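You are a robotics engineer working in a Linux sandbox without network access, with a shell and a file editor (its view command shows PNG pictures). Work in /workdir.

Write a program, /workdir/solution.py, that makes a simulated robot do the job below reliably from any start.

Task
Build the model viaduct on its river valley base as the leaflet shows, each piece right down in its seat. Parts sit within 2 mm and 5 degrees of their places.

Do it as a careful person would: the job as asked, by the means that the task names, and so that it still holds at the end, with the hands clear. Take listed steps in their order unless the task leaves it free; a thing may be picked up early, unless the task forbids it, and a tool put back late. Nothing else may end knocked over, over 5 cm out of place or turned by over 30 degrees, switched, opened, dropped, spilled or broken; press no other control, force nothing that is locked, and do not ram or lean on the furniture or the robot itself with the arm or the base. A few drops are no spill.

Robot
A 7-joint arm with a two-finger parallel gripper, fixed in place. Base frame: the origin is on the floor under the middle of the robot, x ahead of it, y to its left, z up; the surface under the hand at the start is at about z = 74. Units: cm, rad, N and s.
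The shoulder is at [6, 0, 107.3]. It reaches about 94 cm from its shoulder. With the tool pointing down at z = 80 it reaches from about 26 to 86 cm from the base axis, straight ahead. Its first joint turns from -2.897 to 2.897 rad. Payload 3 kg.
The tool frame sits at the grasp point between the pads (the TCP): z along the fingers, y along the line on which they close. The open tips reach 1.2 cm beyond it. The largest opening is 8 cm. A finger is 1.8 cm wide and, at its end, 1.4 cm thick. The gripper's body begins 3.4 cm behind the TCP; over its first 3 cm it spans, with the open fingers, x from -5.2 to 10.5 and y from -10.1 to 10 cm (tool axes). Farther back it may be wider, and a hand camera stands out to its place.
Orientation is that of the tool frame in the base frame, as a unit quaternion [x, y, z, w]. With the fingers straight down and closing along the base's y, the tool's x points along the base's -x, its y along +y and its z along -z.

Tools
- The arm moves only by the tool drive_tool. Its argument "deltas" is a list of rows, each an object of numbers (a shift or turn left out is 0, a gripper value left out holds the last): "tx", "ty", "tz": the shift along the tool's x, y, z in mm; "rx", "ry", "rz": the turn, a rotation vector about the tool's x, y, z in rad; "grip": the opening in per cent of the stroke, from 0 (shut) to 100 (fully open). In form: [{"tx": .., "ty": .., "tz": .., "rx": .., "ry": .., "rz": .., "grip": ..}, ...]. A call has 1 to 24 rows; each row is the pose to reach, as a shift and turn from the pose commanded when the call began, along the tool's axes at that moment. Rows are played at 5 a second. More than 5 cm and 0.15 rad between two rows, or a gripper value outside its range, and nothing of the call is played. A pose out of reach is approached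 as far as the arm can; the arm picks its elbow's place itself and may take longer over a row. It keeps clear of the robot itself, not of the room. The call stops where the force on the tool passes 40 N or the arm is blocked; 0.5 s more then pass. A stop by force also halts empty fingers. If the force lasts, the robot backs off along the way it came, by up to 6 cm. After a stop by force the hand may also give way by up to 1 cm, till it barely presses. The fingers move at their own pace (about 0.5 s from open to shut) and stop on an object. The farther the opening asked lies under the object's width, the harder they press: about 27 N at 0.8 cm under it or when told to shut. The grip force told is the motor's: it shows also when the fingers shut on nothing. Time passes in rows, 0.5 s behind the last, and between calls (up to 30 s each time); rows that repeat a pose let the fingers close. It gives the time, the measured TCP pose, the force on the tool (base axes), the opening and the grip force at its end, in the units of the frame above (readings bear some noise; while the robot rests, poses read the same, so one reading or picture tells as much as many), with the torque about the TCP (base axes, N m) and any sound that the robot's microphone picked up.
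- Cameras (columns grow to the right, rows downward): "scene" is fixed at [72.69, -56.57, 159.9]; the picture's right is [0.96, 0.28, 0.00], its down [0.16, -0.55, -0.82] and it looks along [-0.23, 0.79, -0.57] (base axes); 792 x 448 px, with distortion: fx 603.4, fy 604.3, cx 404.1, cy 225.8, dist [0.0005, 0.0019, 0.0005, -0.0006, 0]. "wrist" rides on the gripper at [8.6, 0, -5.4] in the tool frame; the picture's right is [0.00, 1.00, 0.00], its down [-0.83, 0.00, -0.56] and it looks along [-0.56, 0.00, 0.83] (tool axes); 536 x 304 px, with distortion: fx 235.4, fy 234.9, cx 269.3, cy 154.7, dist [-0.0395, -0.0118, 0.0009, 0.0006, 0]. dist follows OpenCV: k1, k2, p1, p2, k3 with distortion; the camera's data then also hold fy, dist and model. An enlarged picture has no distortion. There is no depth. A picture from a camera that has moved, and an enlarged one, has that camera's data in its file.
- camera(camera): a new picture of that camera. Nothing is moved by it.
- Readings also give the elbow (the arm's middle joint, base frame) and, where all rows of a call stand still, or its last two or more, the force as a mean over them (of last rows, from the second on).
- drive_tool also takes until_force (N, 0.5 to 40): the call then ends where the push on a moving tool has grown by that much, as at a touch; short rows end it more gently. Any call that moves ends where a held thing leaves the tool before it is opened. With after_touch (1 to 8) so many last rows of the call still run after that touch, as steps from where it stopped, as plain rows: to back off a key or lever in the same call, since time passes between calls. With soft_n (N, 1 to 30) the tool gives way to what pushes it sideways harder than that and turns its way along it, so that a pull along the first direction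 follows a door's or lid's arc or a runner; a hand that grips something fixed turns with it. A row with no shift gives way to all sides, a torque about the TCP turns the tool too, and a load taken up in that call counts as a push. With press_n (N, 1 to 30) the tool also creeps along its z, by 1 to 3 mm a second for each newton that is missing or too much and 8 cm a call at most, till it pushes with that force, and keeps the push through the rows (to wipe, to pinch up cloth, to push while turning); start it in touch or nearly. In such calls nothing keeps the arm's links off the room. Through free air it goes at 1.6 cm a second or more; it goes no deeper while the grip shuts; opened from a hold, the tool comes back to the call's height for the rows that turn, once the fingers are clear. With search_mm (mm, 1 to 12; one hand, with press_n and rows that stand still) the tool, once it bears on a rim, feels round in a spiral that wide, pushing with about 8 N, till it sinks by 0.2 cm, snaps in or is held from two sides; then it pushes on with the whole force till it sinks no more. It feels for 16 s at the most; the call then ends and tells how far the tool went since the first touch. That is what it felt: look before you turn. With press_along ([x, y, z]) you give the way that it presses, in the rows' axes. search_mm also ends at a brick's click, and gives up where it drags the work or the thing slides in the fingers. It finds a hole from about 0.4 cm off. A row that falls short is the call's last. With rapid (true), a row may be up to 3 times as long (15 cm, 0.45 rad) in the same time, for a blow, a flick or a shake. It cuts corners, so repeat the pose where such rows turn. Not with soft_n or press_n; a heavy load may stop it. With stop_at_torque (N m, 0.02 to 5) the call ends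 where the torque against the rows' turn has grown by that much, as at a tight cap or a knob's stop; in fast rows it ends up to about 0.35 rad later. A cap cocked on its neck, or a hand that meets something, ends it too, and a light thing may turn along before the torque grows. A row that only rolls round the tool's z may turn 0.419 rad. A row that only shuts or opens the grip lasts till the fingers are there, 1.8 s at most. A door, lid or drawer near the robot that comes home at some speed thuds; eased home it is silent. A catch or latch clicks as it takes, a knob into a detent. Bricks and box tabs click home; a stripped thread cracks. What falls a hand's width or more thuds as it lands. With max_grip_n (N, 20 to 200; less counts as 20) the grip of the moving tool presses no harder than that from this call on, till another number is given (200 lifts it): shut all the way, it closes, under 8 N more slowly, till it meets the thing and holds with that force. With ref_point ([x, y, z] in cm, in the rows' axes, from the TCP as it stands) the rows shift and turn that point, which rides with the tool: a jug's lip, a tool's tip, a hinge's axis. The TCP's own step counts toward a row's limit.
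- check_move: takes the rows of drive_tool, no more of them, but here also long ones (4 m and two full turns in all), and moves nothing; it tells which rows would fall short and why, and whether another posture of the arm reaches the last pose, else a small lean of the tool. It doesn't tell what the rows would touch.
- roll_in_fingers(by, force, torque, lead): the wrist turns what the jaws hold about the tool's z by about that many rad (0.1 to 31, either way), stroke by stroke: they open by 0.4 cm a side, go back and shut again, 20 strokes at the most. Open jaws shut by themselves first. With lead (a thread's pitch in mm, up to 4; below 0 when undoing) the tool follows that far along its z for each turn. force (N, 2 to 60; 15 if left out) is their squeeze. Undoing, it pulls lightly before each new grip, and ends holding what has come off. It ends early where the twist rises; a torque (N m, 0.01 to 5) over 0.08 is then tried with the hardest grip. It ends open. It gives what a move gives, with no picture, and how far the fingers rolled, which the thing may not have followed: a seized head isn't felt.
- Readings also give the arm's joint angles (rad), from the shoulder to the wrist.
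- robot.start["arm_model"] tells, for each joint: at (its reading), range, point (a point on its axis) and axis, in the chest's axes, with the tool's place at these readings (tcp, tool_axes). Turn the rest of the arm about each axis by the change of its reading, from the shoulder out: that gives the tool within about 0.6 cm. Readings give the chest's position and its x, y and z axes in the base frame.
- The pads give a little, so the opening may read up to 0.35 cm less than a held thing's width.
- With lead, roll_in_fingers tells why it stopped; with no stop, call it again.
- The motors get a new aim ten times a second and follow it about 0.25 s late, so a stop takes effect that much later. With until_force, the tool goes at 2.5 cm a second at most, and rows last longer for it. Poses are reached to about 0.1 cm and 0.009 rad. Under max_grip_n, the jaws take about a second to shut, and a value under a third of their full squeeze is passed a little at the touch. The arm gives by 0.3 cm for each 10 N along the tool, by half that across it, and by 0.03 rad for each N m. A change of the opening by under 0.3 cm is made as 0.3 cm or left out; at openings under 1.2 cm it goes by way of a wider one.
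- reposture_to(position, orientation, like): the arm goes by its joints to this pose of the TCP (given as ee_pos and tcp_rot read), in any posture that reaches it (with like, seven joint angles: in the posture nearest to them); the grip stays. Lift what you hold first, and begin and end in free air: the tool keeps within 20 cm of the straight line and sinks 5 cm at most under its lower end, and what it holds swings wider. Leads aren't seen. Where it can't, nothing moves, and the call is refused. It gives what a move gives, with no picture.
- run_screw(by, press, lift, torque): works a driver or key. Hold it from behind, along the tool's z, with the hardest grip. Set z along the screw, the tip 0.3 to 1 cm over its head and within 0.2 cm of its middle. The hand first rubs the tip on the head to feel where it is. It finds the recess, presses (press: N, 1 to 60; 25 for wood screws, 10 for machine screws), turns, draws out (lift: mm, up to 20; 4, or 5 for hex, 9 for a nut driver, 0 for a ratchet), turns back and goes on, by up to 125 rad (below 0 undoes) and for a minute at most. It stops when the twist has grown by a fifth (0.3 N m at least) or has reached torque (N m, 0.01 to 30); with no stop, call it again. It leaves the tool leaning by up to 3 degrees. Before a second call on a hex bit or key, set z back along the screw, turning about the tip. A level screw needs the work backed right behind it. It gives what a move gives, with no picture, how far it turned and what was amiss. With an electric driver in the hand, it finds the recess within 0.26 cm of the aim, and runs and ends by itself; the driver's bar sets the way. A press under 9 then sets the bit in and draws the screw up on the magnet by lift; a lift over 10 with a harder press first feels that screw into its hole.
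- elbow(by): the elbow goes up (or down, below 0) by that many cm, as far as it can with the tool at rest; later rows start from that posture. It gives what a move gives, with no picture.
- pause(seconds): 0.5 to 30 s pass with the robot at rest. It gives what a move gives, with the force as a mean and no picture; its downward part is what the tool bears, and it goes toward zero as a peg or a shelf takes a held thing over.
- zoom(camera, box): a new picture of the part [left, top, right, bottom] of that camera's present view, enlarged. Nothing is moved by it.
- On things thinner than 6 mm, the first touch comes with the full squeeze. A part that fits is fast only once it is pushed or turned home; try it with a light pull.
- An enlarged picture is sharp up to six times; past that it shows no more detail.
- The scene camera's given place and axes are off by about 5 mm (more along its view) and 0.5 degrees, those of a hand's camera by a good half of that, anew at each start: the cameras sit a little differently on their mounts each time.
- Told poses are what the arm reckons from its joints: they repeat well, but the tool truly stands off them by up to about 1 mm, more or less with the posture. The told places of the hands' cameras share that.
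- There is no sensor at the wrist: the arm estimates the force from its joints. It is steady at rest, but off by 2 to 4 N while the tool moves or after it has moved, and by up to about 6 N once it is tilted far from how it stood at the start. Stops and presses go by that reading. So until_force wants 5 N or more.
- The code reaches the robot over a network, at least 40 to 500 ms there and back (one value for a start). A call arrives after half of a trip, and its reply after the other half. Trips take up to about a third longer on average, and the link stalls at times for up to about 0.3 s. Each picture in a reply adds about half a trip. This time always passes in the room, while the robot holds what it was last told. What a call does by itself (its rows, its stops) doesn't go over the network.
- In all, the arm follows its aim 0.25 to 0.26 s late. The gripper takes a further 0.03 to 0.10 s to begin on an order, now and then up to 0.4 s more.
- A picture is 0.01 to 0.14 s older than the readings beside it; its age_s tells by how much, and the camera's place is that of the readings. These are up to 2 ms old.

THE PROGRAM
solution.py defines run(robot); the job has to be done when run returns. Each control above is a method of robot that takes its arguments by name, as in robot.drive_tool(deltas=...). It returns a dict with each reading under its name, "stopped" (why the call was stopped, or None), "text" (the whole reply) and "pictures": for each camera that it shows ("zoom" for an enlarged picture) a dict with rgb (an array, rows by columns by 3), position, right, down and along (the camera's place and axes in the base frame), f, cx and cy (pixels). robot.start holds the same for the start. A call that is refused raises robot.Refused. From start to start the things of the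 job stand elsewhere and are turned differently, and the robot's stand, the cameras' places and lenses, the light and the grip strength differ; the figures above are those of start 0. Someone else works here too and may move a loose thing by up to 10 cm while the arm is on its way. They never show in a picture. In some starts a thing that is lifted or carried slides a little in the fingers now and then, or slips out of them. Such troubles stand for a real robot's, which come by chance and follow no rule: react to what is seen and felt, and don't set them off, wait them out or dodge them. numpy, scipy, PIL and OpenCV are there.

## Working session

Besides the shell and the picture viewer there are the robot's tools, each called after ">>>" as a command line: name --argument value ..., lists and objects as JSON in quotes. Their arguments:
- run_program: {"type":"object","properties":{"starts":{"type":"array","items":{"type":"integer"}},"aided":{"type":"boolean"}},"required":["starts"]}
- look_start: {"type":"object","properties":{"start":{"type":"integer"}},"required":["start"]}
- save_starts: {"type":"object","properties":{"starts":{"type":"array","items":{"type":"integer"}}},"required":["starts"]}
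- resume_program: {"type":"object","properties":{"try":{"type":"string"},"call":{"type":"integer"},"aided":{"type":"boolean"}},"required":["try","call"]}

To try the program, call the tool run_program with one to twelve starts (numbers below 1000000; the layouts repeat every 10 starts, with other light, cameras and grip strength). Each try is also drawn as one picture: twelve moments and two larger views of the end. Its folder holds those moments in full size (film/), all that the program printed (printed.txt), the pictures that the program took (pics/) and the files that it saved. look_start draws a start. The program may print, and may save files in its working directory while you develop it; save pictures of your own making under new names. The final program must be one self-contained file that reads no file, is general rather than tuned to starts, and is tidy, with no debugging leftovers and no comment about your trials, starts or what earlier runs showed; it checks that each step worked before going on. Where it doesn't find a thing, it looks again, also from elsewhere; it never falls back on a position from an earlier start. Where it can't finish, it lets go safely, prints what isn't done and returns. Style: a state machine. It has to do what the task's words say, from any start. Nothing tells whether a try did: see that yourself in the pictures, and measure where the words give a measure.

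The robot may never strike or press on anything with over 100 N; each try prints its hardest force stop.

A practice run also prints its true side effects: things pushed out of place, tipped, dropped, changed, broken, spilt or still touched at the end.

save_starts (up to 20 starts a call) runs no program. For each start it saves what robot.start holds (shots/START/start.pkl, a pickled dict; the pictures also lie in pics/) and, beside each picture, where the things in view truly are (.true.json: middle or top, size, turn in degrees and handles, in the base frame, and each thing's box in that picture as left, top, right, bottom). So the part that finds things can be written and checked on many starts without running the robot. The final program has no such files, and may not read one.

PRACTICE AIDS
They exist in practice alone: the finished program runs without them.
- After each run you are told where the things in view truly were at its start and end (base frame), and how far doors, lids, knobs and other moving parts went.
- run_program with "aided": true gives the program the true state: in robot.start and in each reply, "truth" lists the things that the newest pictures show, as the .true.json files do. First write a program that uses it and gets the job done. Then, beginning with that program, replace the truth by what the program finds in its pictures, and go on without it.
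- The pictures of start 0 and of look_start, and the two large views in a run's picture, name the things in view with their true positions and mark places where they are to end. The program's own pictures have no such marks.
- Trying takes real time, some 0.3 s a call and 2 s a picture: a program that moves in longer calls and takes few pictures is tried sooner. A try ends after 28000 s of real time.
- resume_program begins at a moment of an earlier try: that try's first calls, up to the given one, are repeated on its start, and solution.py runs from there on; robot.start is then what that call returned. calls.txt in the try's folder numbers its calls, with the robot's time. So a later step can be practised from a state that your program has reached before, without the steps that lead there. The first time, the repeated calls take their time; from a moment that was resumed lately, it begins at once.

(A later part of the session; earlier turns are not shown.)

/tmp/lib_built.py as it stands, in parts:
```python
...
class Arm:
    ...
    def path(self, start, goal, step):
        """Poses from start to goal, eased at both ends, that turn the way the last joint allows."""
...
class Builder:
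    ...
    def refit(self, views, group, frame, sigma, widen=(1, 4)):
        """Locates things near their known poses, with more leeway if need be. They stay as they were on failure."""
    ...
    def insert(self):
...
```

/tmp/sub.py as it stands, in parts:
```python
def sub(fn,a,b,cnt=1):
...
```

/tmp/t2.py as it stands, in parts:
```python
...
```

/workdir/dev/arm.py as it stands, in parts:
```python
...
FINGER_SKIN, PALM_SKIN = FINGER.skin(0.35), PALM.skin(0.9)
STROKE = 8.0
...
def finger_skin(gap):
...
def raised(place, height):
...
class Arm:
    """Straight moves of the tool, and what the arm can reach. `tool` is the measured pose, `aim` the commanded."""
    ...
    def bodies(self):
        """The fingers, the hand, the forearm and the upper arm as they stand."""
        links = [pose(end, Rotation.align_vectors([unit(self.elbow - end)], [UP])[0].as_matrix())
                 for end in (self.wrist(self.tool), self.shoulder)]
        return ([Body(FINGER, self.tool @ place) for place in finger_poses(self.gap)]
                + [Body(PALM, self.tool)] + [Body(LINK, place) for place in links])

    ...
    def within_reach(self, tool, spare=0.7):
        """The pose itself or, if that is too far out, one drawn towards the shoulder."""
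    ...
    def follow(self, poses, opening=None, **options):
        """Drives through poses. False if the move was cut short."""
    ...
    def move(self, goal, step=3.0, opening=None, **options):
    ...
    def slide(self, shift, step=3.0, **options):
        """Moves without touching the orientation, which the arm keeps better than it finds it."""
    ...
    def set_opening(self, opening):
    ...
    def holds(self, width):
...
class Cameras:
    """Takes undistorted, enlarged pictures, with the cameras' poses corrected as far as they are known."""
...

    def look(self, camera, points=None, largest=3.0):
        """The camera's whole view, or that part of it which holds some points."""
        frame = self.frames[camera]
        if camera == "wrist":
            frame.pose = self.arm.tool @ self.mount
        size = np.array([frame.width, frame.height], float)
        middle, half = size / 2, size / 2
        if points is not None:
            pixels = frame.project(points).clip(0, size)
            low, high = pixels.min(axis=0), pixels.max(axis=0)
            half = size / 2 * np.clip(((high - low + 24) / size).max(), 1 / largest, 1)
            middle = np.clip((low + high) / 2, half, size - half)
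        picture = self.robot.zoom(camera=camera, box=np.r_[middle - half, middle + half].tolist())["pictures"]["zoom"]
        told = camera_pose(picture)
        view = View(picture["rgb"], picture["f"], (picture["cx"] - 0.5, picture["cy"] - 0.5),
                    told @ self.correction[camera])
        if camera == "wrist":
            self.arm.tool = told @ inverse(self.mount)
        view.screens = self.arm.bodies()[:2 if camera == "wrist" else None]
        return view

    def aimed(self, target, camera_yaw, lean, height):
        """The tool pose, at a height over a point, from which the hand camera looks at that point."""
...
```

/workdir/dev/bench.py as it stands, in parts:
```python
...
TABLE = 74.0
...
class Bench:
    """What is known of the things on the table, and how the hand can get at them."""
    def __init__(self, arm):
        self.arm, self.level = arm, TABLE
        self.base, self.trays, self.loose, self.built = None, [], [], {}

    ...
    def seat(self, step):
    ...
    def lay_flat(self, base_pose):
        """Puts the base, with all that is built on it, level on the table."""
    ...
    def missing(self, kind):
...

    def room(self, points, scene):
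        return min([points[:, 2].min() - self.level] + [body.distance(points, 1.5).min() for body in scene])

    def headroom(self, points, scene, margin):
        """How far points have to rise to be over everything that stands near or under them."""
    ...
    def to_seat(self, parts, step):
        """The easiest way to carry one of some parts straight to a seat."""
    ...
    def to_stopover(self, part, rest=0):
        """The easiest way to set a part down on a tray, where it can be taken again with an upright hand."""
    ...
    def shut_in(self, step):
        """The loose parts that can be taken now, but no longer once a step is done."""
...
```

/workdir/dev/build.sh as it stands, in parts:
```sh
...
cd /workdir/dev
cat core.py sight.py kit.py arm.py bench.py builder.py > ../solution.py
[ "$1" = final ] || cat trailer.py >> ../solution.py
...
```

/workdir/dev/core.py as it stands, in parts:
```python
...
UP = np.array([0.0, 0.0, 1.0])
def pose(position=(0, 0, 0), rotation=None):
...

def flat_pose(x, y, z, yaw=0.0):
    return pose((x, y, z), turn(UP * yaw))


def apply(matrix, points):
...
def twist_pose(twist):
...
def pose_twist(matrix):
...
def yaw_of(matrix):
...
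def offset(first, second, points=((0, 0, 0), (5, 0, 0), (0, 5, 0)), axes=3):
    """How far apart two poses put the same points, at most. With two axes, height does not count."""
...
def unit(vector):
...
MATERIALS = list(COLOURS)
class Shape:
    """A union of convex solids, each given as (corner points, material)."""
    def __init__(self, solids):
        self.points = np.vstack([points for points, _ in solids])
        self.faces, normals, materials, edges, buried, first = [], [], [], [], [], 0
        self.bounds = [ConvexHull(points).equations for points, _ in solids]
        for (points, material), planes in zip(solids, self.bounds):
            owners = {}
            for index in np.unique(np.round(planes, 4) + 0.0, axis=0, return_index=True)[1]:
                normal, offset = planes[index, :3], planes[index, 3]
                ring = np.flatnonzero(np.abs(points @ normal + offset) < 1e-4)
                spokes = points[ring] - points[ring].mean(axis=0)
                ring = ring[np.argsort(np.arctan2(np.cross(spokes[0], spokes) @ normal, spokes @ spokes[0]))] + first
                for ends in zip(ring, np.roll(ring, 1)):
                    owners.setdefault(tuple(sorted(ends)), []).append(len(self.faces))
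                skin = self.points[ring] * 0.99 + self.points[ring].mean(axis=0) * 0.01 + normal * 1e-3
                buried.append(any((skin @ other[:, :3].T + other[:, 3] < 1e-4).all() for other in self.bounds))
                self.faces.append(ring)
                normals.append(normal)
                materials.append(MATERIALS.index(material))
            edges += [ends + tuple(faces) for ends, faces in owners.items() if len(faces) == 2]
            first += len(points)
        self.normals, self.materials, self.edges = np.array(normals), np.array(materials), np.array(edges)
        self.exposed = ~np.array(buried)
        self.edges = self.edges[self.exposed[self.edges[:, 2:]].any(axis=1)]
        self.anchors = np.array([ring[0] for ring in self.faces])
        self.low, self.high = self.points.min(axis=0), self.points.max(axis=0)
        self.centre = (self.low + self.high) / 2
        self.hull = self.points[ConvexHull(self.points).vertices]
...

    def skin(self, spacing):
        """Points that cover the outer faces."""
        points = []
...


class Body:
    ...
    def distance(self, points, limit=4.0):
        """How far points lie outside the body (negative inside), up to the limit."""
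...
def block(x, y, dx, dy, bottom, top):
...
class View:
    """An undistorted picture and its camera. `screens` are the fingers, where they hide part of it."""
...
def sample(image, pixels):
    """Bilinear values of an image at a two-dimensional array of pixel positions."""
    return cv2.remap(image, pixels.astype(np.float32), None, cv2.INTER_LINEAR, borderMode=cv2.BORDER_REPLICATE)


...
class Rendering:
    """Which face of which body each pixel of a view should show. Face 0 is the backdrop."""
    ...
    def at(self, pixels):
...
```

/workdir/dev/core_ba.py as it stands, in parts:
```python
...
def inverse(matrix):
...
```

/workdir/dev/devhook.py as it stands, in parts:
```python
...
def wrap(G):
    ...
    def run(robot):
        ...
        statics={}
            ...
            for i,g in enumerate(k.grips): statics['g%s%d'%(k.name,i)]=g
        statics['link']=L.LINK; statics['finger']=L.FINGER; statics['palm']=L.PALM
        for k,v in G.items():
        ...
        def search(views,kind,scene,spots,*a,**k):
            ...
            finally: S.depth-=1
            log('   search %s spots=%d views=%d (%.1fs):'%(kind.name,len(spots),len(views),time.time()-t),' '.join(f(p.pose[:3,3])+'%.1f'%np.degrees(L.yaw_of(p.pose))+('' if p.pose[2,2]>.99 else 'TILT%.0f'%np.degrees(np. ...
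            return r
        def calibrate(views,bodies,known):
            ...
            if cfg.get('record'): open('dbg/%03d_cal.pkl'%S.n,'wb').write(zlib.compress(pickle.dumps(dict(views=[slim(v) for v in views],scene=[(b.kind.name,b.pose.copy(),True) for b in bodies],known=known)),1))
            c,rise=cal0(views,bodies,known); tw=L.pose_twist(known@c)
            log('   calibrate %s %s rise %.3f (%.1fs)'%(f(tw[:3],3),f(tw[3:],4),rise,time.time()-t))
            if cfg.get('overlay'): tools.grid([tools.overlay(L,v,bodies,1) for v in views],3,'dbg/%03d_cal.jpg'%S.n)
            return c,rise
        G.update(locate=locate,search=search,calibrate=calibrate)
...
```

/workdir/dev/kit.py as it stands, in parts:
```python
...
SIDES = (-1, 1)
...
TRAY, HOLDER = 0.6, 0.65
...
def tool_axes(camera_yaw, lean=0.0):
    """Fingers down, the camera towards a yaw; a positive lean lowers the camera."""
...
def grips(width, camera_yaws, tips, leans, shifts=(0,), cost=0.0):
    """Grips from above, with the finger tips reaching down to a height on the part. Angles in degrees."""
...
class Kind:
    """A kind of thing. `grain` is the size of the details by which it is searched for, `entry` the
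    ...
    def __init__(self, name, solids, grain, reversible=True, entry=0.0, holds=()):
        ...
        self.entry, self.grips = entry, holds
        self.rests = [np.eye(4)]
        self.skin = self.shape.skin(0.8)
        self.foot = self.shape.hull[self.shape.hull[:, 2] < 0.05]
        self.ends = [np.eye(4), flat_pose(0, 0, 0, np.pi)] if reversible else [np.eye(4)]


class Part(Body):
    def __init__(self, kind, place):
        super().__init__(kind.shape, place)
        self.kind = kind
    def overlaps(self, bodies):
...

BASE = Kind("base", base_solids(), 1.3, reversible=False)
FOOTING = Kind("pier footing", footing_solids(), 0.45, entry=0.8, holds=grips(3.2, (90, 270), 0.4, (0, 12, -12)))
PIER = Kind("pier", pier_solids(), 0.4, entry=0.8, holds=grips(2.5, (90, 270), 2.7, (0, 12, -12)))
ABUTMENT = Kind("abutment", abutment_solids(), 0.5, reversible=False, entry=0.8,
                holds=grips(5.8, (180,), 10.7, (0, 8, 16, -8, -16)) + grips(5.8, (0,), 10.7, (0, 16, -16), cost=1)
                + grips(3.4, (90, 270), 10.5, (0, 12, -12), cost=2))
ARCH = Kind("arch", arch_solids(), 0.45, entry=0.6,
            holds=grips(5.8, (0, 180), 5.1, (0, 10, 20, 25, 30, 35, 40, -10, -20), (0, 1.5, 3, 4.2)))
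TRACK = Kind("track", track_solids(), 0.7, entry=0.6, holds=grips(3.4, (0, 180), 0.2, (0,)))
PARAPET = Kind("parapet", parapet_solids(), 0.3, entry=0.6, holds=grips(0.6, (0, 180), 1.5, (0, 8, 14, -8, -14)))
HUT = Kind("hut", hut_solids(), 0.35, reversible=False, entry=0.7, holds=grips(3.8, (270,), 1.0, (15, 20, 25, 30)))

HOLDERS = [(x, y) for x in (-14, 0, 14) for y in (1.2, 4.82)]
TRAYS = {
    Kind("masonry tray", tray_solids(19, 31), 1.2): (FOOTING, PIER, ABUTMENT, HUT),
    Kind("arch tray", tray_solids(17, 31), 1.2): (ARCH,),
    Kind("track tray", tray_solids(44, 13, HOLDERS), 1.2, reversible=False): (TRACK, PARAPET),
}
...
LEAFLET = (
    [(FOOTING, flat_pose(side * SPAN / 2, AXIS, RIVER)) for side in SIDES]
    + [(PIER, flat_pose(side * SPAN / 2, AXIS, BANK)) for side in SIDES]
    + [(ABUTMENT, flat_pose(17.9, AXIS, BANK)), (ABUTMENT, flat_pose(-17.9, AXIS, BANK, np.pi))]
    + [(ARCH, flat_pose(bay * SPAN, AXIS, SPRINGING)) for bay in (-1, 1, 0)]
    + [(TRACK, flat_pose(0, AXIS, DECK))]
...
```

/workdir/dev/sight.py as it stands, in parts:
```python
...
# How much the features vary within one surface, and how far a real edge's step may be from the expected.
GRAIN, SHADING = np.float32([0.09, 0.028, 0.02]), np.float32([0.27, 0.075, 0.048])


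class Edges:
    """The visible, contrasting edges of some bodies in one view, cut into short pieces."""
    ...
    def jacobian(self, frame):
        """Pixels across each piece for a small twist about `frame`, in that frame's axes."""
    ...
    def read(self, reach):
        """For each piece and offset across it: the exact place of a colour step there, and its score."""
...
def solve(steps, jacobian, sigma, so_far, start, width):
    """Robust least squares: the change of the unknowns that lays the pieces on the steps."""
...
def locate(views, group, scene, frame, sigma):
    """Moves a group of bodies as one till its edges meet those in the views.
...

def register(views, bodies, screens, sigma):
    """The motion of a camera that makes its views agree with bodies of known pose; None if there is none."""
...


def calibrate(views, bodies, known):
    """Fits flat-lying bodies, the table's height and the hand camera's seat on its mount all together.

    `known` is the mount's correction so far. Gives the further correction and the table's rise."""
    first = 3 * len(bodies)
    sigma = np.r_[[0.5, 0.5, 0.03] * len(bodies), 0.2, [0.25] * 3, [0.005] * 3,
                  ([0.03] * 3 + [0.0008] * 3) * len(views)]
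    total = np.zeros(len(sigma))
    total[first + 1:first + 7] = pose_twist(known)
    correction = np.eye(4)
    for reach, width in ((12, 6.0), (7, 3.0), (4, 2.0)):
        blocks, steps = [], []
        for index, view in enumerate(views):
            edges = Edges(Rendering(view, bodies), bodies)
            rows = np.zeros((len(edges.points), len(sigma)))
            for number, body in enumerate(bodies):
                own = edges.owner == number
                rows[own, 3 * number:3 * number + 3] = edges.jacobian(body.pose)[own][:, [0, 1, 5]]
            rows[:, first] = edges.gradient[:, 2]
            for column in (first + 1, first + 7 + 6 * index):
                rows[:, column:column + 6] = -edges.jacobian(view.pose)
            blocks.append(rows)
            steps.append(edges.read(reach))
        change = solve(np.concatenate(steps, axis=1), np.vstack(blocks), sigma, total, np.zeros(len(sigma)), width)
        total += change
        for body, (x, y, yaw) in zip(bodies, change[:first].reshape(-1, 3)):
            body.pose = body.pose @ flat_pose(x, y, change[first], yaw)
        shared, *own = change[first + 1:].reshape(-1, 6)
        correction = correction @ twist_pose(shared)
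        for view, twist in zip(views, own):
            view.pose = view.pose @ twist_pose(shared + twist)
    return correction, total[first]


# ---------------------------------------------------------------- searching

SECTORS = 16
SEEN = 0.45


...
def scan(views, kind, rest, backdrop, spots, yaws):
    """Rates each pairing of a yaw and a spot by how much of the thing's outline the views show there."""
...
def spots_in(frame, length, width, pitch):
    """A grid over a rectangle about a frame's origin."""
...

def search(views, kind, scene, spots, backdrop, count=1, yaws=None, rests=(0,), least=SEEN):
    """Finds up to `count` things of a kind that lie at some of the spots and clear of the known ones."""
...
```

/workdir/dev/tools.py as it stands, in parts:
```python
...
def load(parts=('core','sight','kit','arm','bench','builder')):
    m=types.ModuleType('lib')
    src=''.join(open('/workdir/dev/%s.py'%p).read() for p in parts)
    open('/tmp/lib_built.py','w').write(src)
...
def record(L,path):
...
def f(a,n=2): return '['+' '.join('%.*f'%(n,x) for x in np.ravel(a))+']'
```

```bash
cd /workdir; cat > /tmp/t12.py <<'EOF'
import sys,glob,pickle; sys.path.insert(0,'/workdir/dev')
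from tools import *
from collections import defaultdict
L=load(); rng=np.random.default_rng(0); res=defaultdict(list); bad=[]
for fn,k,sg,poses,q in pickle.load(open('/tmp/bench.pkl','rb')):
    if k=='base' or sg[0]==.15: continue
    v,sc,g,r=record(L,fn); inhand=sg[0]==.2; base=L.IN_HAND if inhand else L.LYING
    for mag in (1,3,6,12):
        tw=rng.normal(size=6)*base*(np.array([mag,1,mag,1,mag/1.5,1]) if inhand else np.array([mag,mag,1,1,1,mag]))*.8
        fr=r['frame']; start=fr@L.twist_pose(tw)@L.inverse(fr)@poses[0]
        out=[]
        for w in (1,4):
            g[0].pose=start; s=base*(np.array([w,1,w,1,w,1]) if inhand else np.array([w,w,1,1,1,w]))
            q=L.locate(v,g,sc,fr if inhand else L.flat_pose(*g[0].middle),s)
            q2=L.locate(v,g,sc,fr if inhand else L.flat_pose(*g[0].middle),base)
            e=L.offset(g[0].pose,poses[0],g[0].shape.hull)
            if k=='track': e=np.abs((L.inverse(poses[0])@g[0].pose)[1:3,3]).max()
            res[k,inhand].append((mag,w,e,q,q2))
            if e>.3 and q2>.55: bad.append((fn[14:],k,mag,w,round(e,2),round(q2,2)))
for key,r in res.items():
    r=np.array(r); ok=r[:,2]<.15; wrong=r[:,2]>.3
    print(key,' '.join('m%d:%.0f/%.0f'%(m,*[100*ok[(r[:,0]==m)&(r[:,1]==w)].mean() for w in (1,4)]) for m in (1,3,6,12)),'okq',f(np.percentile(r[ok,4],[0,10,50])),'wrongq',f(np.percentile(r[wrong,4],[50,90,100])) if wrong.any() else '','mid',(~ok&~wrong).sum())
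print(bad[:25])
EOF
time python3 /tmp/t12.py; python3 /tmp/t2.py | cut -c1-200; python3 /tmp/t4.py 011_start3 012_start1
```

```text
('pier footing', np.False_) m1:100/100 m3:88/100 m6:12/62 m12:0/0 okq [0.86 0.87 0.92] wrongq [0.05 0.18 0.35] mid 0
('pier footing', np.True_) m1:100/100 m3:88/100 m6:25/94 m12:0/50 okq [0.37 0.73 0.77] wrongq [0.10 0.28 0.47] mid 0
('pier', np.False_) m1:100/100 m3:100/100 m6:25/50 m12:0/38 okq [0.87 0.89 0.93] wrongq [0.04 0.22 0.50] mid 0
('pier', np.True_) m1:100/100 m3:94/100 m6:56/88 m12:0/62 okq [0.68 0.70 0.76] wrongq [0.18 0.29 0.30] mid 0
('abutment', np.False_) m1:100/100 m3:100/100 m6:29/100 m12:0/29 okq [0.76 0.78 0.80] wrongq [0.10 0.18 0.24] mid 0
('abutment', np.True_) m1:100/100 m3:100/100 m6:50/93 m12:21/64 okq [0.67 0.70 0.77] wrongq [0.22 0.28 0.28] mid 0
('arch', np.False_) m1:100/100 m3:88/100 m6:25/88 m12:0/38 okq [0.66 0.70 0.93] wrongq [0.09 0.28 0.32] mid 0
('arch', np.True_) m1:100/100 m3:89/100 m6:50/89 m12:6/28 okq [0.52 0.74 0.86] wrongq [0.15 0.32 0.74] mid 0
('track', np.False_) m1:100/100 m3:67/100 m6:67/100 m12:33/67 okq [0.50 0.63 0.76] wrongq [0.14 0.25 0.25] mid 1
('track', np.True_) m1:100/100 m3:0/100 m6:0/100 m12:100/100 okq [0.40 0.55 0.71] wrongq [0.30 0.30 0.30] mid 1
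[('011_start3/dbg/058.pkl', 'arch', 12, 4, np.float64(0.67), 0.74)]
0 [ 21.9  44.3 108.2] 3406 [('scene', [([-0.4, -1.0], np.float64(0.8))], 1.5), ('wrist', [([-0.1, -0.5], np.float64(0.1))], 1.3), ('both', [([-0.0, -0.6], np.float64(0.0))], 2.6)]
1 [ 38.8  34.4 100. ] 3307 [('scene', [([0.7, -0.3], np.float64(-0.1))], 1.5), ('wrist', [([0.0, -0.1], np.float64(-1.0))], 1.3), ('both', [([0.1, -0.1], np.float64(-1.0))], 2.7)]
2 [ 1.2 42.9 99.1] 3530 [('scene', [([-0.2, -0.4], np.float64(0.2))], 1.2), ('wrist', [([-0.1, -0.0], np.float64(0.3))], 1.1), ('both', [([-0.1, -0.2], np.float64(0.3))], 2.3)]
3 [ 18.9  36.2 105.4] 3648 [('scene', [([0.5, -0.9], np.float64(-0.5))], 1.3), ('wrist', [([-0.1, 0.3], np.float64(-1.0))], 1.3), ('both', [([0.7, -0.7], np.float64(-1.0))], 2.5)]
4 [28.8 43.  99.4] 3321 [('scene', [([-0.5, 1.0], np.float64(-0.1))], 1.5), ('wrist', [([0.5, 0.3], np.float64(-0.3))], 1.5), ('both', [([0.5, 0.3], np.float64(-0.3))], 3.2)]
5 [ -1.9  49.1 103.1] 3360 [('scene', [([0.7, -1.3], np.float64(0.6))], 1.6), ('wrist', [([0.6, -0.2], np.float64(0.8))], 1.3), ('both', [], 2.9)]
6 [ 54.    7.  103.9] 3395 [('scene', [([0.1, -0.3], np.float64(-0.1))], 1.5), ('wrist', [], 1.2), ('both', [([0.1, -0.2], np.float64(0.1))], 2.8)]
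7 [ 37.4  41.7 105. ] 3158 [('scene', [([0.4, -0.5], np.float64(0.3))], 1.5), ('wrist', [([0.4, -0.2], np.float64(0.2))], 1.5), ('both', [([0.4, -0.2], np.float64(0.2))], 2.9)]
8 [ 37.4  30.6 105.1] 3458 [('scene', [([0.2, 0.2], np.float64(0.1))], 1.8), ('wrist', [([-0.3, 0.1], np.float64(0.2))], 1.5), ('both', [([-0.2, 0.1], np.float64(0.1))], 3.2)]
9 [ 40.4   6.5 103.8] 3753 [('scene', [([-0.7, 1.3], np.float64(-0.1))], 1.9), ('wrist', [], 1.4), ('both', [([-0.7, 1.2], np.float64(-0.4))], 3.3)]
masonry tray 3.6s [('[63.27 28.23]', '[131.7]', 0.6), ('[11.56 78.85]', '[132.0]', 0.48), ('[3.03 79.31]', '[42.2]', 0.4)]
   5.5s pier[51.96 26.15 74.59]131.7 q0.71 pier[56.09 21.56 74.58]131.6 q0.74 pier[60.94 31.55 74.60]132.1 q0.66 pier[66.33 25.58 74.58]131.4 q0.62 abut[68.35 38.37 74.57]-48.1 q0.72 abut[74.54 31.45 74.60]-48.4 q0.72 hut[60.40 16.71 74.60]-49.5 q0.64
arch tray 5.1s [('[63.78 27.66]', '[131.7]', 0.88), ('[12.23 78.10]', '[132.1]', 0.54), ('[62.01 19.15]', '[41.8]', 0.49)]
   1.7s 
   2.8s arch[12.19 78.20 74.64]132.3 q0.73 arch[19.97 85.20 74.62]132.3 q0.70 arch[4.63 71.03 74.65]132.2 q0.65
track tray 10.7s [('[32.15 46.51]', '[-46.5]', 0.66), ('[47.44 30.75]', '[-45.2]', 0.38), ('[46.46 31.87]', '[135.1]', 0.34)]
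   5.1s trac[29.24 43.82 74.66]-46.4 q0.73 para[23.41 57.54 75.30]-46.5 q0.92 para[33.09 47.34 75.32]-46.4 q0.84 para[35.64 49.87 75.31]-46.3 q0.91 para[42.74 37.17 75.30]-46.5 q0.86 para[26.02 60.01 75.30]-46.6 q0.89 para[45.34 39.66 75.30]-46.5 q0.84
[0.0198 0.0177 0.1064 0.0008 -0.0062 -0.0069] 0.007521832452355959
masonry tray 3.4s [('[62.16 26.92]', '[135.8]', 0.62), ('[13.08 79.23]', '[126.6]', 0.46), ('[4.69 80.47]', '[36.6]', 0.34)]
   5.2s pier[51.01 24.02 74.49]135.6 q0.74 pier[55.45 19.69 74.51]135.7 q0.77 pier[59.60 29.98 74.50]136.3 q0.75 pier[65.38 24.42 74.49]135.7 q0.59 abut[66.46 37.30 74.52]-44.2 q0.81 abut[73.05 30.91 74.50]-44.6 q0.81 hut[60.07 15.24 74.49]-43.7 q0.75
arch tray 4.8s [('[13.68 78.42]', '[126.6]', 0.57), ('[3.89 79.86]', '[36.6]', 0.39), ('[26.30 47.82]', '[45.0]', 0.36)]
   2.9s arch[13.61 78.38 74.45]126.6 q0.72 arch[5.26 72.20 74.45]126.6 q0.70 arch[21.99 84.57 74.45]126.5 q0.71
track tray 9.5s [('[32.31 44.69]', '[-45.0]', 0.69), ('[32.31 44.69]', '[135.0]', 0.69), ('[39.42 37.58]', '[-45.0]', 0.48)]
   4.1s trac[31.36 40.03 74.44]-45.0 q0.62 para[43.06 35.69 75.09]-45.0 q0.85 para[25.82 57.99 75.08]-44.9 q0.91 para[33.18 45.55 75.09]-44.7 q0.82 para[35.71 48.11 75.09]-44.8 q0.85 para[23.26 55.46 75.08]-44.9 q0.84 para[45.60 38.25 75.10]-45.3 q0.82
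[-0.0232 0.0522 -0.0935 -0.0024 0.0010 -0.0105] 0.04438611263546435
real	1m37.158s
user	3m8.169s
sys	0m0.386s
```

```bash
cd /workdir; cat > /tmp/p4.py <<'EOF'
import sys,re; sys.path.insert(0,'/workdir/dev')
from sub import sub
def cut(fn,a,b,new):
    fn='/workdir/dev/'+fn; s=open(fn).read(); i=s.index(a); j=s.index(b,i) if b else len(s); open(fn,'w').write(s[:i]+new+s[j:])
# ---- core
sub('core.py','''        self.bounds = [ConvexHull(points).equations for points, _ in solids]
''','''        hulls = [ConvexHull(points) for points, _ in solids]
        self.bounds = [hull.equations for hull in hulls]
        self.centroid = np.average([hull.points.mean(axis=0) for hull in hulls], 0, [hull.volume for hull in hulls])
''')
sub('core.py','''def flat_pose(''','''def turn_onto(source, target):
    return Rotation.align_vectors([target], [source])[0].as_matrix()


def flat_pose(''')
sub('arm.py','Rotation.align_vectors([unit(self.elbow - end)], [UP])[0].as_matrix())\n                 for end','turn_onto(UP, unit(self.elbow - end))) for end')
sub('core.py','''    def skin(self, spacing):''','''    def rests(self):
        """Yields the poses in which the shape lies steadily on level ground, its weight over the origin."""
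        for normal in np.unique(np.round(ConvexHull(self.hull).equations[:, :3], 4) + 0.0, axis=0):
            lying = pose(rotation=turn_onto(normal, -UP)) @ pose(-self.centroid)
            corners = apply(lying, self.hull)
            height = -corners[:, 2].min()
            if ConvexHull(corners[corners[:, 2] < 0.03 - height, :2]).equations[:, 2].max() < -0.3 * height:
                yield pose(UP * height) @ lying

    def skin(self, spacing):''')
# ---- sight
cut('sight.py','def calibrate(','# ---------------------------------------------------------------- searching','''def calibrate(views, bodies, known):
    """Fits bodies that lie at known heights and the hand camera's seat on its mount, all together.

    `known` is the mount's correction so far. Gives the further correction."""
    first = 3 * len(bodies)
    sigma = np.r_[[0.5, 0.5, 0.03] * len(bodies), [0.25] * 3, [0.005] * 3, ([0.03] * 3 + [0.0008] * 3) * len(views)]
    total = np.zeros(len(sigma))
    total[first:first + 6] = pose_twist(known)
    correction = np.eye(4)
    for reach, width in ((12, 6.0), (7, 3.0), (4, 2.0)):
        blocks, steps = [], []
        for index, view in enumerate(views):
            edges = Edges(Rendering(view, bodies), bodies)
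            rows = np.zeros((len(edges.points), len(sigma)))
            for number, body in enumerate(bodies):
                own = edges.owner == number
                rows[own, 3 * number:3 * number + 3] = edges.jacobian(pose(body.middle))[own][:, [0, 1, 5]]
            for column in (first, first + 6 + 6 * index):
                rows[:, column:column + 6] = -edges.jacobian(view.pose)
            blocks.append(rows)
            steps.append(edges.read(reach))
        change = solve(np.concatenate(steps, axis=1), np.vstack(blocks), sigma, total, np.zeros(len(sigma)), width)
        total += change
        for body, (x, y, yaw) in zip(bodies, change[:first].reshape(-1, 3)):
            body.pose = pose(body.middle) @ flat_pose(x, y, 0, yaw) @ pose(-body.middle) @ body.pose
        shared, *own = change[first:].reshape(-1, 6)
        correction = correction @ twist_pose(shared)
        for view, twist in zip(views, own):
            view.pose = view.pose @ twist_pose(shared + twist)
    return correction


''')
cut('sight.py','def register(','def calibrate(','''def refit(views, group, scene, frame, sigma, leeway=(1, 4), least=SEEN):
    """Locates bodies near their known poses, with more leeway if need be. On failure they stay as they were."""
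    before = [body.pose for body in group]
    for factor in leeway:
        quality = locate(views, group, scene, frame, np.where(sigma < 0, -sigma, sigma * factor))
        if 0.25 < quality and (factor > 1 or quality < 0.7):
            quality = locate(views, group, scene, group[0].pose @ inverse(before[0]) @ frame, np.abs(sigma) / 2)
        if quality > least:
            return True
        for body, place in zip(group, before):
            body.pose = place
    return False


def in_sight(views, body, scene):
    return sum(Edges(Rendering(view, scene), [body]).trust.sum() for view in views) > 20


''')
sub('sight.py','''SECTORS = 16
SEEN = 0.45
''','SECTORS = 16\n')
sub('sight.py','''np.float32([0.27, 0.075, 0.048])
''','''np.float32([0.27, 0.075, 0.048])
SEEN = 0.52
''')
cut('sight.py','def search(',None,'''def search(views, kind, scene, ground, count=1, yaws=None, rests=(0,), tilt=0.0, least=0.45):
    """Finds up to `count` things of a kind that lie clear of the known ones.

    `ground` holds the spots where they may lie, by the material there; `tilt` is how far they may be propped up."""
    pitch = 1.2 * kind.grain / kind.shape.radius
    guesses = []
    for rest, (backdrop, spots) in product(rests, ground.items()):
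        full = np.pi if kind.reversible and rest == 0 else 2 * np.pi
        turns = np.linspace(0, full, int(full / pitch) + 1, endpoint=False) if yaws is None else yaws
        scores = scan(views, kind, rest, backdrop, spots, turns)
        for _ in range(3 * count + 4):
            row, column = np.unravel_index(scores.argmax(), scores.shape)
            guesses.append((scores[row, column], flat_pose(*spots[column], turns[row]), rest))
            similar = np.cos(turns - turns[row]) > np.cos(4 * pitch)
            scores[np.ix_(similar, np.linalg.norm(spots - spots[column], axis=1) < 4 * kind.grain)] = 0
    guesses = [(score, frame, Part(kind, frame @ kind.rests[rest])) for score, frame, rest in guesses if score > 0.12]
    guesses = [guess for guess in sorted(guesses, key=lambda guess: -guess[0]) if not guess[2].overlaps(scene)]
    sigma = np.array([0.6 * kind.grain, 0.6 * kind.grain, 0.04 + 3 * tilt, tilt, tilt, 0.7 * pitch])
    fitted = [(score + locate(views, [part], scene, frame, sigma), frame, part)
              for score, frame, part in guesses[:3 * (count + len(rests) + 1)]]
    found = []
    for rating, frame, part in sorted(fitted, key=lambda entry: -entry[0]):
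        if len(found) < count and rating > least and not part.overlaps(scene + found):
            if locate(views, [part], scene + found, frame, sigma / 2.5) > least:
                found.append(part)
    return found
''')
# ---- kit
sub('kit.py','''        self.rests = [np.eye(4)]
''','')
sub('kit.py','''if reversible else [np.eye(4)]
''','''if reversible else [np.eye(4)]
        self.rests = [np.eye(4)]
        for rest in self.shape.rests() if holds else ():
            if all(rest[2, :3] @ (known @ end)[2, :3] < 0.98 for known, end in product(self.rests, self.ends)):
                self.rests.append(rest)
''')
sub('kit.py','''BASE = Kind(''','''TOP = Shape([(block(0, 0, 400, 400, -2, 0), "table")])
BASE = Kind(''')
sub('kit.py','grips(3.4, (0, 180), 0.2, (0,))','grips(3.4, (0, 180), 0.22, (0,))')
# ---- bench
s=open('/workdir/dev/bench.py').read().replace('self.arm, self.level = arm, TABLE','self.arm = arm').replace('self.level','TABLE'); open('/workdir/dev/bench.py','w').write(s)
sub('bench.py','''    def room(self''','''    def ground(self, middle, radius, pitch):
        """Spots round a point on which something could lie, by the material there."""
        size = int(2 * radius / pitch) + 1
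        camera = pose((*middle[:2], TABLE + 2000), tool_axes(0))
        view = View(np.zeros((size, size, 3)), 2000 / pitch, (size / 2, size / 2), camera)
        rendering = Rendering(view, self.model + self.trays + [Body(TOP, pose(UP * TABLE))])
        pixels = np.indices((size, size)).reshape(2, -1).T
        pixels = pixels[np.linalg.norm(pixels - view.centre, axis=1) < size / 2]
        faces, rays = rendering.at(pixels), view.rays(pixels)
        spots = apply(camera, rays / np.einsum("ij,ij->i", rays, rendering.planes[faces])[:, None])
        materials = rendering.materials[faces]
        return {MATERIALS[index]: spots[materials == index] for index in set(materials)}

    def room(self''')
D='devhook.py'
sub(D,"c,rise=cal0(views,bodies,known)","c=cal0(views,bodies,known); rise=0")
sub(D,"return c,rise","return c")
sub(D,"(kind.name,len(spots),","(kind.name,sum(map(len,spots.values())),")
sub(D,"statics['link']=L.LINK;","statics['top']=L.TOP; statics['link']=L.LINK;")
EOF
python3 /tmp/p4.py
cat > dev/builder.py <<'EOF'


# ---------------------------------------------------------------- the state machine

# Where the hand camera looks from, in the base's frame: the point looked at, camera yaw and lean in degrees.
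STATIONS = [(-28, -6, 290, 0), (-14, -6, 345, 12), (0, -10, 270, -15), (14, -6, 195, 0),
            (34, -8, 230, 12), (34, -8, 310, 0)]

# How far a pose may be off, as shifts and turns. Negative entries are not widened when more leeway is given.
LYING = np.array([0.3, 0.3, -0.06, -0.003, -0.003, 0.03])
PROPPED = np.array([0.3, 0.3, -0.2, -0.03, -0.03, 0.03])
STANDING = np.array([0.12, 0.12, -0.08, -0.003, -0.003, 0.005])
IN_HAND = np.array([0.2, -0.08, 0.2, -0.012, 0.04, -0.012])
SEATED = np.array([0.15, 0.15, 0.2, 0.02, 0.02, 0.02])
CAMERA_SET = np.array([0.15, 0.15, 0.15, 0.0015, 0.0015, 0.0015])
PUSH = 14.0


class Builder:
    """Each state is a method that does one thing, checks it and returns the state that follows."""

    def __init__(self, robot):
        self.arm = Arm(robot)
        self.cameras = Cameras(robot, self.arm)
        self.bench = Bench(self.arm)
        self.job, self.carrying = None, False
        self.lost_at, self.searches = None, 0
        self.setbacks = Counter()

    def run(self):
        state = self.find_base
        while state:
            state = state()

    def setback(self, reason, limit, state):
        """Goes on with a state, unless the same thing has gone wrong too often for the present step."""
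        key = reason, len(self.bench.built)
        self.setbacks[key] += 1
        if self.setbacks[key] <= limit:
            return state
        print(f"Giving up: {reason}.")
        return self.give_up

    def lose(self, reason, where):
        """Forgets the part in work, so that it is looked for round a point."""
        self.bench.loose.remove(self.job.part)
        self.carrying, self.lost_at, self.searches = False, where.copy(), 0
        return self.setback(f"the {self.job.part.kind.name} {reason}", 5, self.seek)

    # ---- moving

    def outline(self, tool):
        """Points on the hand and on what it carries, with the tool at a pose."""
        points = [PALM_SKIN, finger_skin(self.arm.gap)]
        if self.carrying:
            points.append(apply(self.job.held, self.job.part.kind.skin))
        return apply(tool, np.vstack(points))

    def above(self, tool, margin):
        obstacles = self.bench.others(self.job.part if self.carrying else None)
        return raised(tool, max(0.0, self.bench.headroom(self.outline(tool), obstacles, margin)))

    def travel(self, goal, opening=None):
        """Up, across over everything that stands in between, and down to a pose."""
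        arm = self.arm
        height = max(self.above(place, 2.5)[2, 3] for place in [arm.aim] + arm.path(arm.aim, goal, 4.0))
        start, end = (arm.within_reach(raised(place, height - place[2, 3])) for place in (arm.aim, goal))
        return arm.follow(arm.path(arm.aim, start, 3.0) + arm.path(start, end, 4.5) + arm.path(end, goal, 3.0), opening)

    def target(self):
        job = self.job
        return job.goal if job.step is None else self.bench.base.pose @ job.goal

    def hover(self, height, aside=0.0):
        """The tool pose that holds the part over its goal."""
        shift = UP * height + self.bench.base.pose[:3, 0] * aside
        return pose(shift) @ self.target() @ inverse(self.job.held)

    def dropped(self):
        return not self.arm.holds(self.job.grip.width)

    # ---- looking

    def pictures_of(self, points):
        return [self.cameras.look("wrist"), self.cameras.look("wrist", points)]

    def scene_pictures(self, regions, known):
        """Close-ups from the scene camera, once it is set right by things of known pose; none if it cannot be."""
        views = [self.cameras.look("scene", points, 5.0) for points in regions]
        stand_ins = [Body(thing.shape, thing.pose) for thing in known]
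        others = [thing for thing in self.bench.things if thing not in known]
        middle = pose(known[0].middle, views[0].pose[:3, :3])
        if not refit(views, stand_ins, others, middle, CAMERA_SET, (1, 6), 0.4):
            return []
        correction = inverse(views[0].pose) @ known[0].pose @ inverse(stand_ins[0].pose) @ views[0].pose
        self.cameras.correct("scene", correction)
        for view in views:
            view.pose = view.pose @ correction
        return views

    def track_ends(self):
        """The ends of the track are out of the hand camera's sight while it is held."""
        ends = [apply(self.target(), block(side * 17, 0, 12, 6, -6, 5)) for side in SIDES]
        return self.scene_pictures(ends, self.bench.model) if self.job.part.kind is TRACK else []

    def refit_part(self, views, part, leeway=(1, 4)):
        sigma = LYING if part.pose[2, 2] > 0.9995 else PROPPED
        frame = flat_pose(*part.middle, yaw_of(part.pose))
        return refit(views, [part], self.bench.things, frame, sigma, leeway)

    def refit_model(self, views, frame, leeway=(1, 4)):
        self.bench.lay_flat(self.bench.base.pose)
        return refit(views, self.bench.model, self.bench.things, frame, STANDING, leeway, 0.42)

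    def calibrate(self, views):
        self.cameras.correct("wrist", calibrate(views, self.bench.things, self.cameras.correction["wrist"]))

    def tour(self, tools):
        """Pictures of the hand camera from some poses, taken in the handier order."""
        if offset(tools[-1], self.arm.tool) < offset(tools[0], self.arm.tool):
            tools = tools[::-1]
        views = []
        for tool in tools:
            self.travel(self.above(tool, 2.5))
            views.append(self.cameras.look("wrist"))
        return views

    # ---- taking stock

    def find_base(self):
        arm, bench = self.arm, self.bench
        spots = spots_in(flat_pose(*arm.shoulder[:2], TABLE), 176, 176, 1.5)
        spots = spots[np.abs(np.linalg.norm(spots[:, :2] - arm.shoulder[:2], axis=1) - 60) < 28]
        for camera in ("scene", "wrist"):
            for bench.base in search([self.cameras.look(camera)], BASE, [], {"table": spots}):
                return self.survey
        return self.setback("the base is not to be seen", 6, self.find_base)

    def survey(self):
        arm, bench = self.arm, self.bench
        arm.move(arm.within_reach(raised(arm.tool, max(0.0, TABLE + 24 - arm.tool[2, 3]))), opening=STROKE)
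        bench.trays, bench.loose = [], []
        origin = bench.base.pose
        views = self.tour([self.cameras.aimed(apply(origin, (x, y, 0)), yaw_of(origin) + np.radians(yaw),
                                              np.radians(lean), 24) for x, y, yaw, lean in STATIONS])
        if not self.refit_model(views, origin, (5,)):
            return self.setback("the base is not to be seen", 6, self.find_base)
        bench.lay_flat(bench.base.pose)
        self.calibrate(views)
        spots = spots_in(bench.base.pose @ flat_pose(0, -8, 0), 110, 50, 1.5)
        for tray_kind, kinds in TRAYS.items():
            best = []
            for tray in search(views, tray_kind, bench.things, {"table": spots}, 3, least=0.2):
                best = max(best, self.search_tray(views, tray), key=len)
                if len(best) > sum(map(bench.missing, kinds)):
                    break
            if best:
                bench.trays.append(best[0])
                bench.loose += best[1:]
                spots = spots[best[0].distance(spots, 6.0) > 5]
        self.calibrate(views)
        self.scene_pictures([thing.corners for thing in [bench.base] + bench.trays], bench.things)
        return self.select

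    def search_tray(self, views, tray):
        """The tray, followed by the pieces that stand square on it."""
        found = [tray]
        for kind in filter(self.bench.missing, TRAYS[tray.kind]):
            if kind is PARAPET:
                spots = apply(tray.pose, [(x, y, TRAY + HOLDER) for x, y in HOLDERS])
            else:
                spots = spots_in(raised(tray.pose, TRAY), *tray.shape.high[:2] * 2, kind.grain)
            yaws = yaw_of(tray.pose) + np.arange(2 if kind.reversible else 4) * np.pi / 2
            found += search(views, kind, self.bench.things + found, {"wood": spots}, self.bench.missing(kind), yaws)
        return found

    def seek(self):
        """Looks for missing pieces, in whatever way they lie, in widening circles and from new sides."""
        arm, bench = self.arm, self.bench
        radius, height = 14 + 7 * self.searches, 21 + 3 * self.searches
        middle = np.r_[self.lost_at[:2], TABLE + 1]
        inward = np.arctan2(*(arm.shoulder - middle)[1::-1])
        sides = (-55, 45, 135) if self.searches % 2 == 0 else (-85, 0, 95, 170)
        arm.move(arm.within_reach(raised(arm.aim, max(0.0, TABLE + height - arm.aim[2, 3]))), opening=STROKE)
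        views = self.tour([self.cameras.aimed(middle, inward - np.radians(side), 0.0, height) for side in sides])
        for thing in bench.trays + bench.loose:
            if in_sight(views, thing, bench.things) and thing in bench.loose and not self.refit_part(views, thing):
                bench.loose.remove(thing)
        for kind in filter(bench.missing, PIECES):
            ground = bench.ground(middle, radius, kind.grain)
            bench.loose += search(views, kind, bench.things, ground, bench.missing(kind),
                                  rests=range(len(kind.rests)), tilt=0.05)
        self.searches += 1
        return self.select

    # ---- one piece

    def select(self):
        bench = self.bench
        step = min(set(range(len(LEAFLET))) - set(bench.built), default=None)
        if step is None:
            return self.finish
        kind = LEAFLET[step][0]
        parts = [part for part in bench.loose if part.kind is kind]
        if not parts:
            return self.setback(f"no {kind.name} is to be seen", 2, self.seek)
        stopovers = (bench.to_stopover(part) for part in bench.shut_in(step))
        self.job = (next(filter(None, stopovers), None) or bench.to_seat(parts, step)
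                    or next(filter(None, map(bench.to_stopover, parts)), None))
        if not self.job:
            return self.setback(f"no {kind.name} can be taken", 0, self.select)
        return self.look_at_end if self.job.part.kind is TRACK else self.approach

    def look_at_end(self):
        """Finds where the long track lies lengthwise."""
        part = self.job.part
        tool = part.pose @ self.job.grip.tool
        views = self.tour([self.above(raised(tool @ pose((17, 0, 0)), 7), 2.5)])
        end = pose(apply(tool, (19, 0, 0)), part.pose[:3, :3])
        if not refit(views, [part], self.bench.things, end, LYING * (4, 1, 1, 1, 1, 0.3), (1, 2)):
            return self.lose("is not where it was", part.middle)
        return self.approach

    def approach(self):
        """Hovers over the part and looks whether it lies where it is thought to."""
        job = self.job
        for _ in range(2):
            aim = job.part.pose @ job.grip.tool
            self.travel(self.above(aim, 1.8), job.taking)
            if not self.refit_part([self.cameras.look("wrist", job.part.corners, 2.0)], job.part):
                return self.lose("is not where it was", job.part.middle)
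            if offset(job.part.pose @ job.grip.tool, aim) < 0.6:
                return self.grasp
        return self.setback("the part keeps moving", 4, self.select)

    def grasp(self):
        arm, job = self.arm, self.job
        aim = job.part.pose @ job.grip.tool
        over = raised(aim, arm.aim[2, 3] - aim[2, 3] - 0.5)
        arm.follow(arm.path(arm.aim, over, 0.5) + arm.path(over, aim, 0.65), until_force=8)
        if offset(arm.tool, aim) < 0.35:
            if arm.stopped:
                arm.slide(UP * 0.2)
            arm.set_opening(0)
            if not self.dropped():
                job.held = inverse(arm.tool) @ job.part.pose
                self.carrying = True
                return self.carry
            arm.set_opening(job.taking)
        arm.move(self.above(arm.aim, 1.8), 1.5)
        return self.setback(f"the {job.part.kind.name} could not be gripped", 3, self.approach)

    def carry(self):
        arm = self.arm
        arrived = arm.slide(UP * 1.5, 0.7) and self.travel(self.above(self.hover(0), 1.0))
        if self.dropped():
            return self.lose("slipped out", arm.tool[:3, 3])
        if not arrived:
            return self.setback("the way is blocked", 3, self.carry)
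        return self.set_down if self.job.step is None else self.align

    def measure_held(self, views):
        arm, job = self.arm, self.job
        job.part.pose = arm.tool @ job.held
        if not refit(views, [job.part], self.bench.things, arm.tool, IN_HAND, (1, 3, 7)):
            return False
        job.held = inverse(arm.tool) @ job.part.pose
        return True

    def set_down(self):
        arm, job = self.arm, self.job
        if self.measure_held([self.cameras.look("wrist")]):
            arm.move(self.above(self.hover(0), 1.0), 0.5, until_force=8)
        self.lower(-0.8, 0, 0.3, 8)
        return self.release

    def measure(self):
        """Finds the held part and the model in the same pictures, so that the camera's errors cancel."""
        arm, job = self.arm, self.job
        job.part.pose = arm.tool @ job.held
        views = self.pictures_of(np.vstack([job.part.corners, apply(self.target(), job.part.shape.hull)]))
        return self.refit_model(views, self.target()) and self.measure_held(views + self.track_ends())

    def settle(self, height, aside, tolerance):
        """Corrects the hand till the part hangs true over its goal."""
        arm, job = self.arm, self.job
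        for _ in range(6):
            if not self.measure():
                return False
            aim = self.hover(height, aside)
            askew = pose(job.part.pose[:3, 3], self.target()[:3, :3])
            error = offset(aim @ job.held, job.part.pose, job.part.shape.hull, 2)
            if error < 0.3 and offset(askew, job.part.pose, job.part.kind.foot, 2) < tolerance:
                if offset(askew, job.part.pose, job.part.shape.hull) < 0.2:
                    return True
            if not arm.move(aim, 0.5, until_force=8):
                return False
        return False

    def lower(self, height, aside, step, force):
        """Sets the part's foot over its goal, then goes straight down to a height."""
        arm = self.arm
        foot = (arm.tool @ self.job.held)[:3, 3] + (arm.aim - arm.tool)[:3, 3]
        shift = (self.hover(height, aside) @ self.job.held)[:3, 3] - foot
        over = pose(shift * (1, 1, 0) - UP * 0.15) @ arm.aim
        return arm.follow([over] + arm.path(over, pose(shift) @ arm.aim, step), until_force=force)

    def align(self):
        """Brings the part down beside its neighbours to just over its seat."""
        arm, bench, job = self.arm, self.bench, self.job
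        kind = job.part.kind
        low = kind.entry + 0.6
        column = np.vstack([apply(raised(self.target(), low + rise), kind.skin) for rise in (0.3, 2, 4)])
        rooms = {aside: bench.room(column + bench.base.pose[:3, 0] * aside, bench.model) for aside in (0, 0.2, -0.2)}
        aside = 0 if rooms[0] > 0.25 else max(rooms, key=rooms.get)
        high = (arm.tool @ job.held)[2, 3] - self.target()[2, 3]
        if self.settle(high, aside, 0.07) and self.lower(low, aside, 0.45, 8) and self.settle(low, 0, 0.07):
            return self.insert
        if self.dropped():
            return self.lose("slipped out", arm.tool[:3, 3])
        arm.move(self.above(arm.aim, 1.0), 1.0)
        return self.setback(f"the {kind.name} cannot be brought to its seat", 4, self.align)

    def insert(self):
        arm, job = self.arm, self.job
        self.lower(-0.8, 0, 0.2, PUSH)
        proud = (arm.tool @ job.held)[2, 3] - self.target()[2, 3]
        if proud < 0.2 or self.dropped():
            return self.release
        arm.slide(UP * (job.part.kind.entry + 0.6 - proud), 0.5)
        return self.setback(f"the {job.part.kind.name} does not go into its seat", 4, self.align)

    def release(self):
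        arm, job = self.arm, self.job
        job.part.pose = self.target()
        arm.set_opening(job.leaving)
        self.carrying = False
        arm.move(self.above(arm.aim, 1.8), 1.5)
        return self.verify

    def verify(self):
        bench, job = self.bench, self.job
        part = job.part
        views = self.pictures_of(part.corners)
        if job.step is None:
            return self.select if self.refit_part(views, part) else self.lose("has moved", part.middle)
        self.refit_model(views, self.target())
        part.pose = self.target()
        if not refit(views + self.track_ends(), [part], bench.things, self.target(), SEATED):
            return self.lose("has left its seat", part.middle)
        if offset(part.pose, self.target(), part.shape.hull) > 0.25:
            return self.setback(f"the {part.kind.name} is not seated", 3, self.select)
        bench.loose.remove(part)
        bench.built[job.step] = part
        bench.lay_flat(bench.base.pose)
        return self.select

    # ---- ending

    def finish(self):
        self.arm.move(self.arm.within_reach(raised(self.arm.tool, 8)))
        print("The viaduct is built.")

    def give_up(self):
        undone = Counter(kind.name for step, (kind, _) in enumerate(LEAFLET) if step not in self.bench.built)
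        print("Not done:", ", ".join(f"{count} x {name}" for name, count in undone.items()))


def run(robot):
    Builder(robot).run()
EOF
python3 - <<'EOF'
import sys; sys.path.insert(0,'/workdir/dev')
from sub import sub
sub('arm.py','''    def look(self, camera''','''    def correct(self, camera, motion):
        self.correction[camera] = self.correction[camera] @ motion

    def look(self, camera''')
sub('kit.py','''HOLDERS = [''','''PIECES = (FOOTING, PIER, ABUTMENT, ARCH, TRACK, PARAPET, HUT)

HOLDERS = [''')
from tools import *
L=load()
for k in L.PIECES: print(k.name,f(k.shape.centroid),[f(-r[2,:3])+'%.1f'%(L.apply(r,k.shape.centroid)[2]) for r in k.rests])
b=L.Bench(None); b.base=L.Part(L.BASE,L.flat_pose(45,58,74,-.8)); g=b.ground(np.array([40,55,75.]),14,.45); print({k:(len(v),f(v.min(0)),f(v.max(0))) for k,v in g.items()})
EOF
dev/build.sh dev
```

```text
pier footing [0.00 0.00 1.10] ['[-0.00 -0.00 -1.00]1.1', '[-1.00 -0.00 -0.00]1.6', '[-0.59 -0.00 0.81]1.8']
pier [0.00 0.00 2.84] ['[-0.00 -0.00 -1.00]2.8', '[-1.00 -0.00 -0.03]1.3', '[-0.00 -1.00 -0.03]2.6']
abutment [-0.32 -0.00 6.03] ['[-0.00 -0.00 -1.00]6.0', '[-0.99 -0.00 0.14]2.5', '[-0.00 -1.00 -0.04]2.7', '[-0.00 1.00 -0.04]2.7', '[1.00 -0.00 -0.00]2.0']
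arch [0.00 0.00 4.46] ['[-0.00 -0.00 -1.00]4.5', '[-1.00 -0.00 -0.00]5.4', '[-0.00 -1.00 -0.07]2.8', '[0.00 -0.00 1.00]2.2']
track [0.00 0.00 0.41] ['[-0.00 -0.00 -1.00]0.4', '[0.00 -0.00 1.00]0.9']
parapet [0.00 0.00 0.85] ['[-0.00 -0.00 -1.00]0.8', '[-0.00 -1.00 -0.00]0.3']
hut [-0.00 -0.01 1.49] ['[-0.00 -0.00 -1.00]1.5', '[-1.00 -0.00 -0.04]1.9', '[-0.00 -1.00 -0.03]1.3', '[-0.00 -0.52 0.85]1.5', '[-0.00 0.52 0.85]1.6', '[-0.00 1.00 -0.04]1.3', '[1.00 -0.00 -0.04]1.9']
{'pale': (60, '[41.12 53.88 75.86]', '[51.91 64.67 76.48]'), 'grass': (542, '[29.00 43.99 75.44]', '[53.71 68.71 77.63]'), 'water': (1191, '[33.93 47.13 75.44]', '[53.72 68.27 75.44]'), 'soil': (13, '[33.03 43.98 75.36]', '[49.67 67.37 75.36]'), 'table': (1290, '[26.27 41.27 74.00]', '[52.38 66.92 74.00]')}
1469 ../solution.py
```

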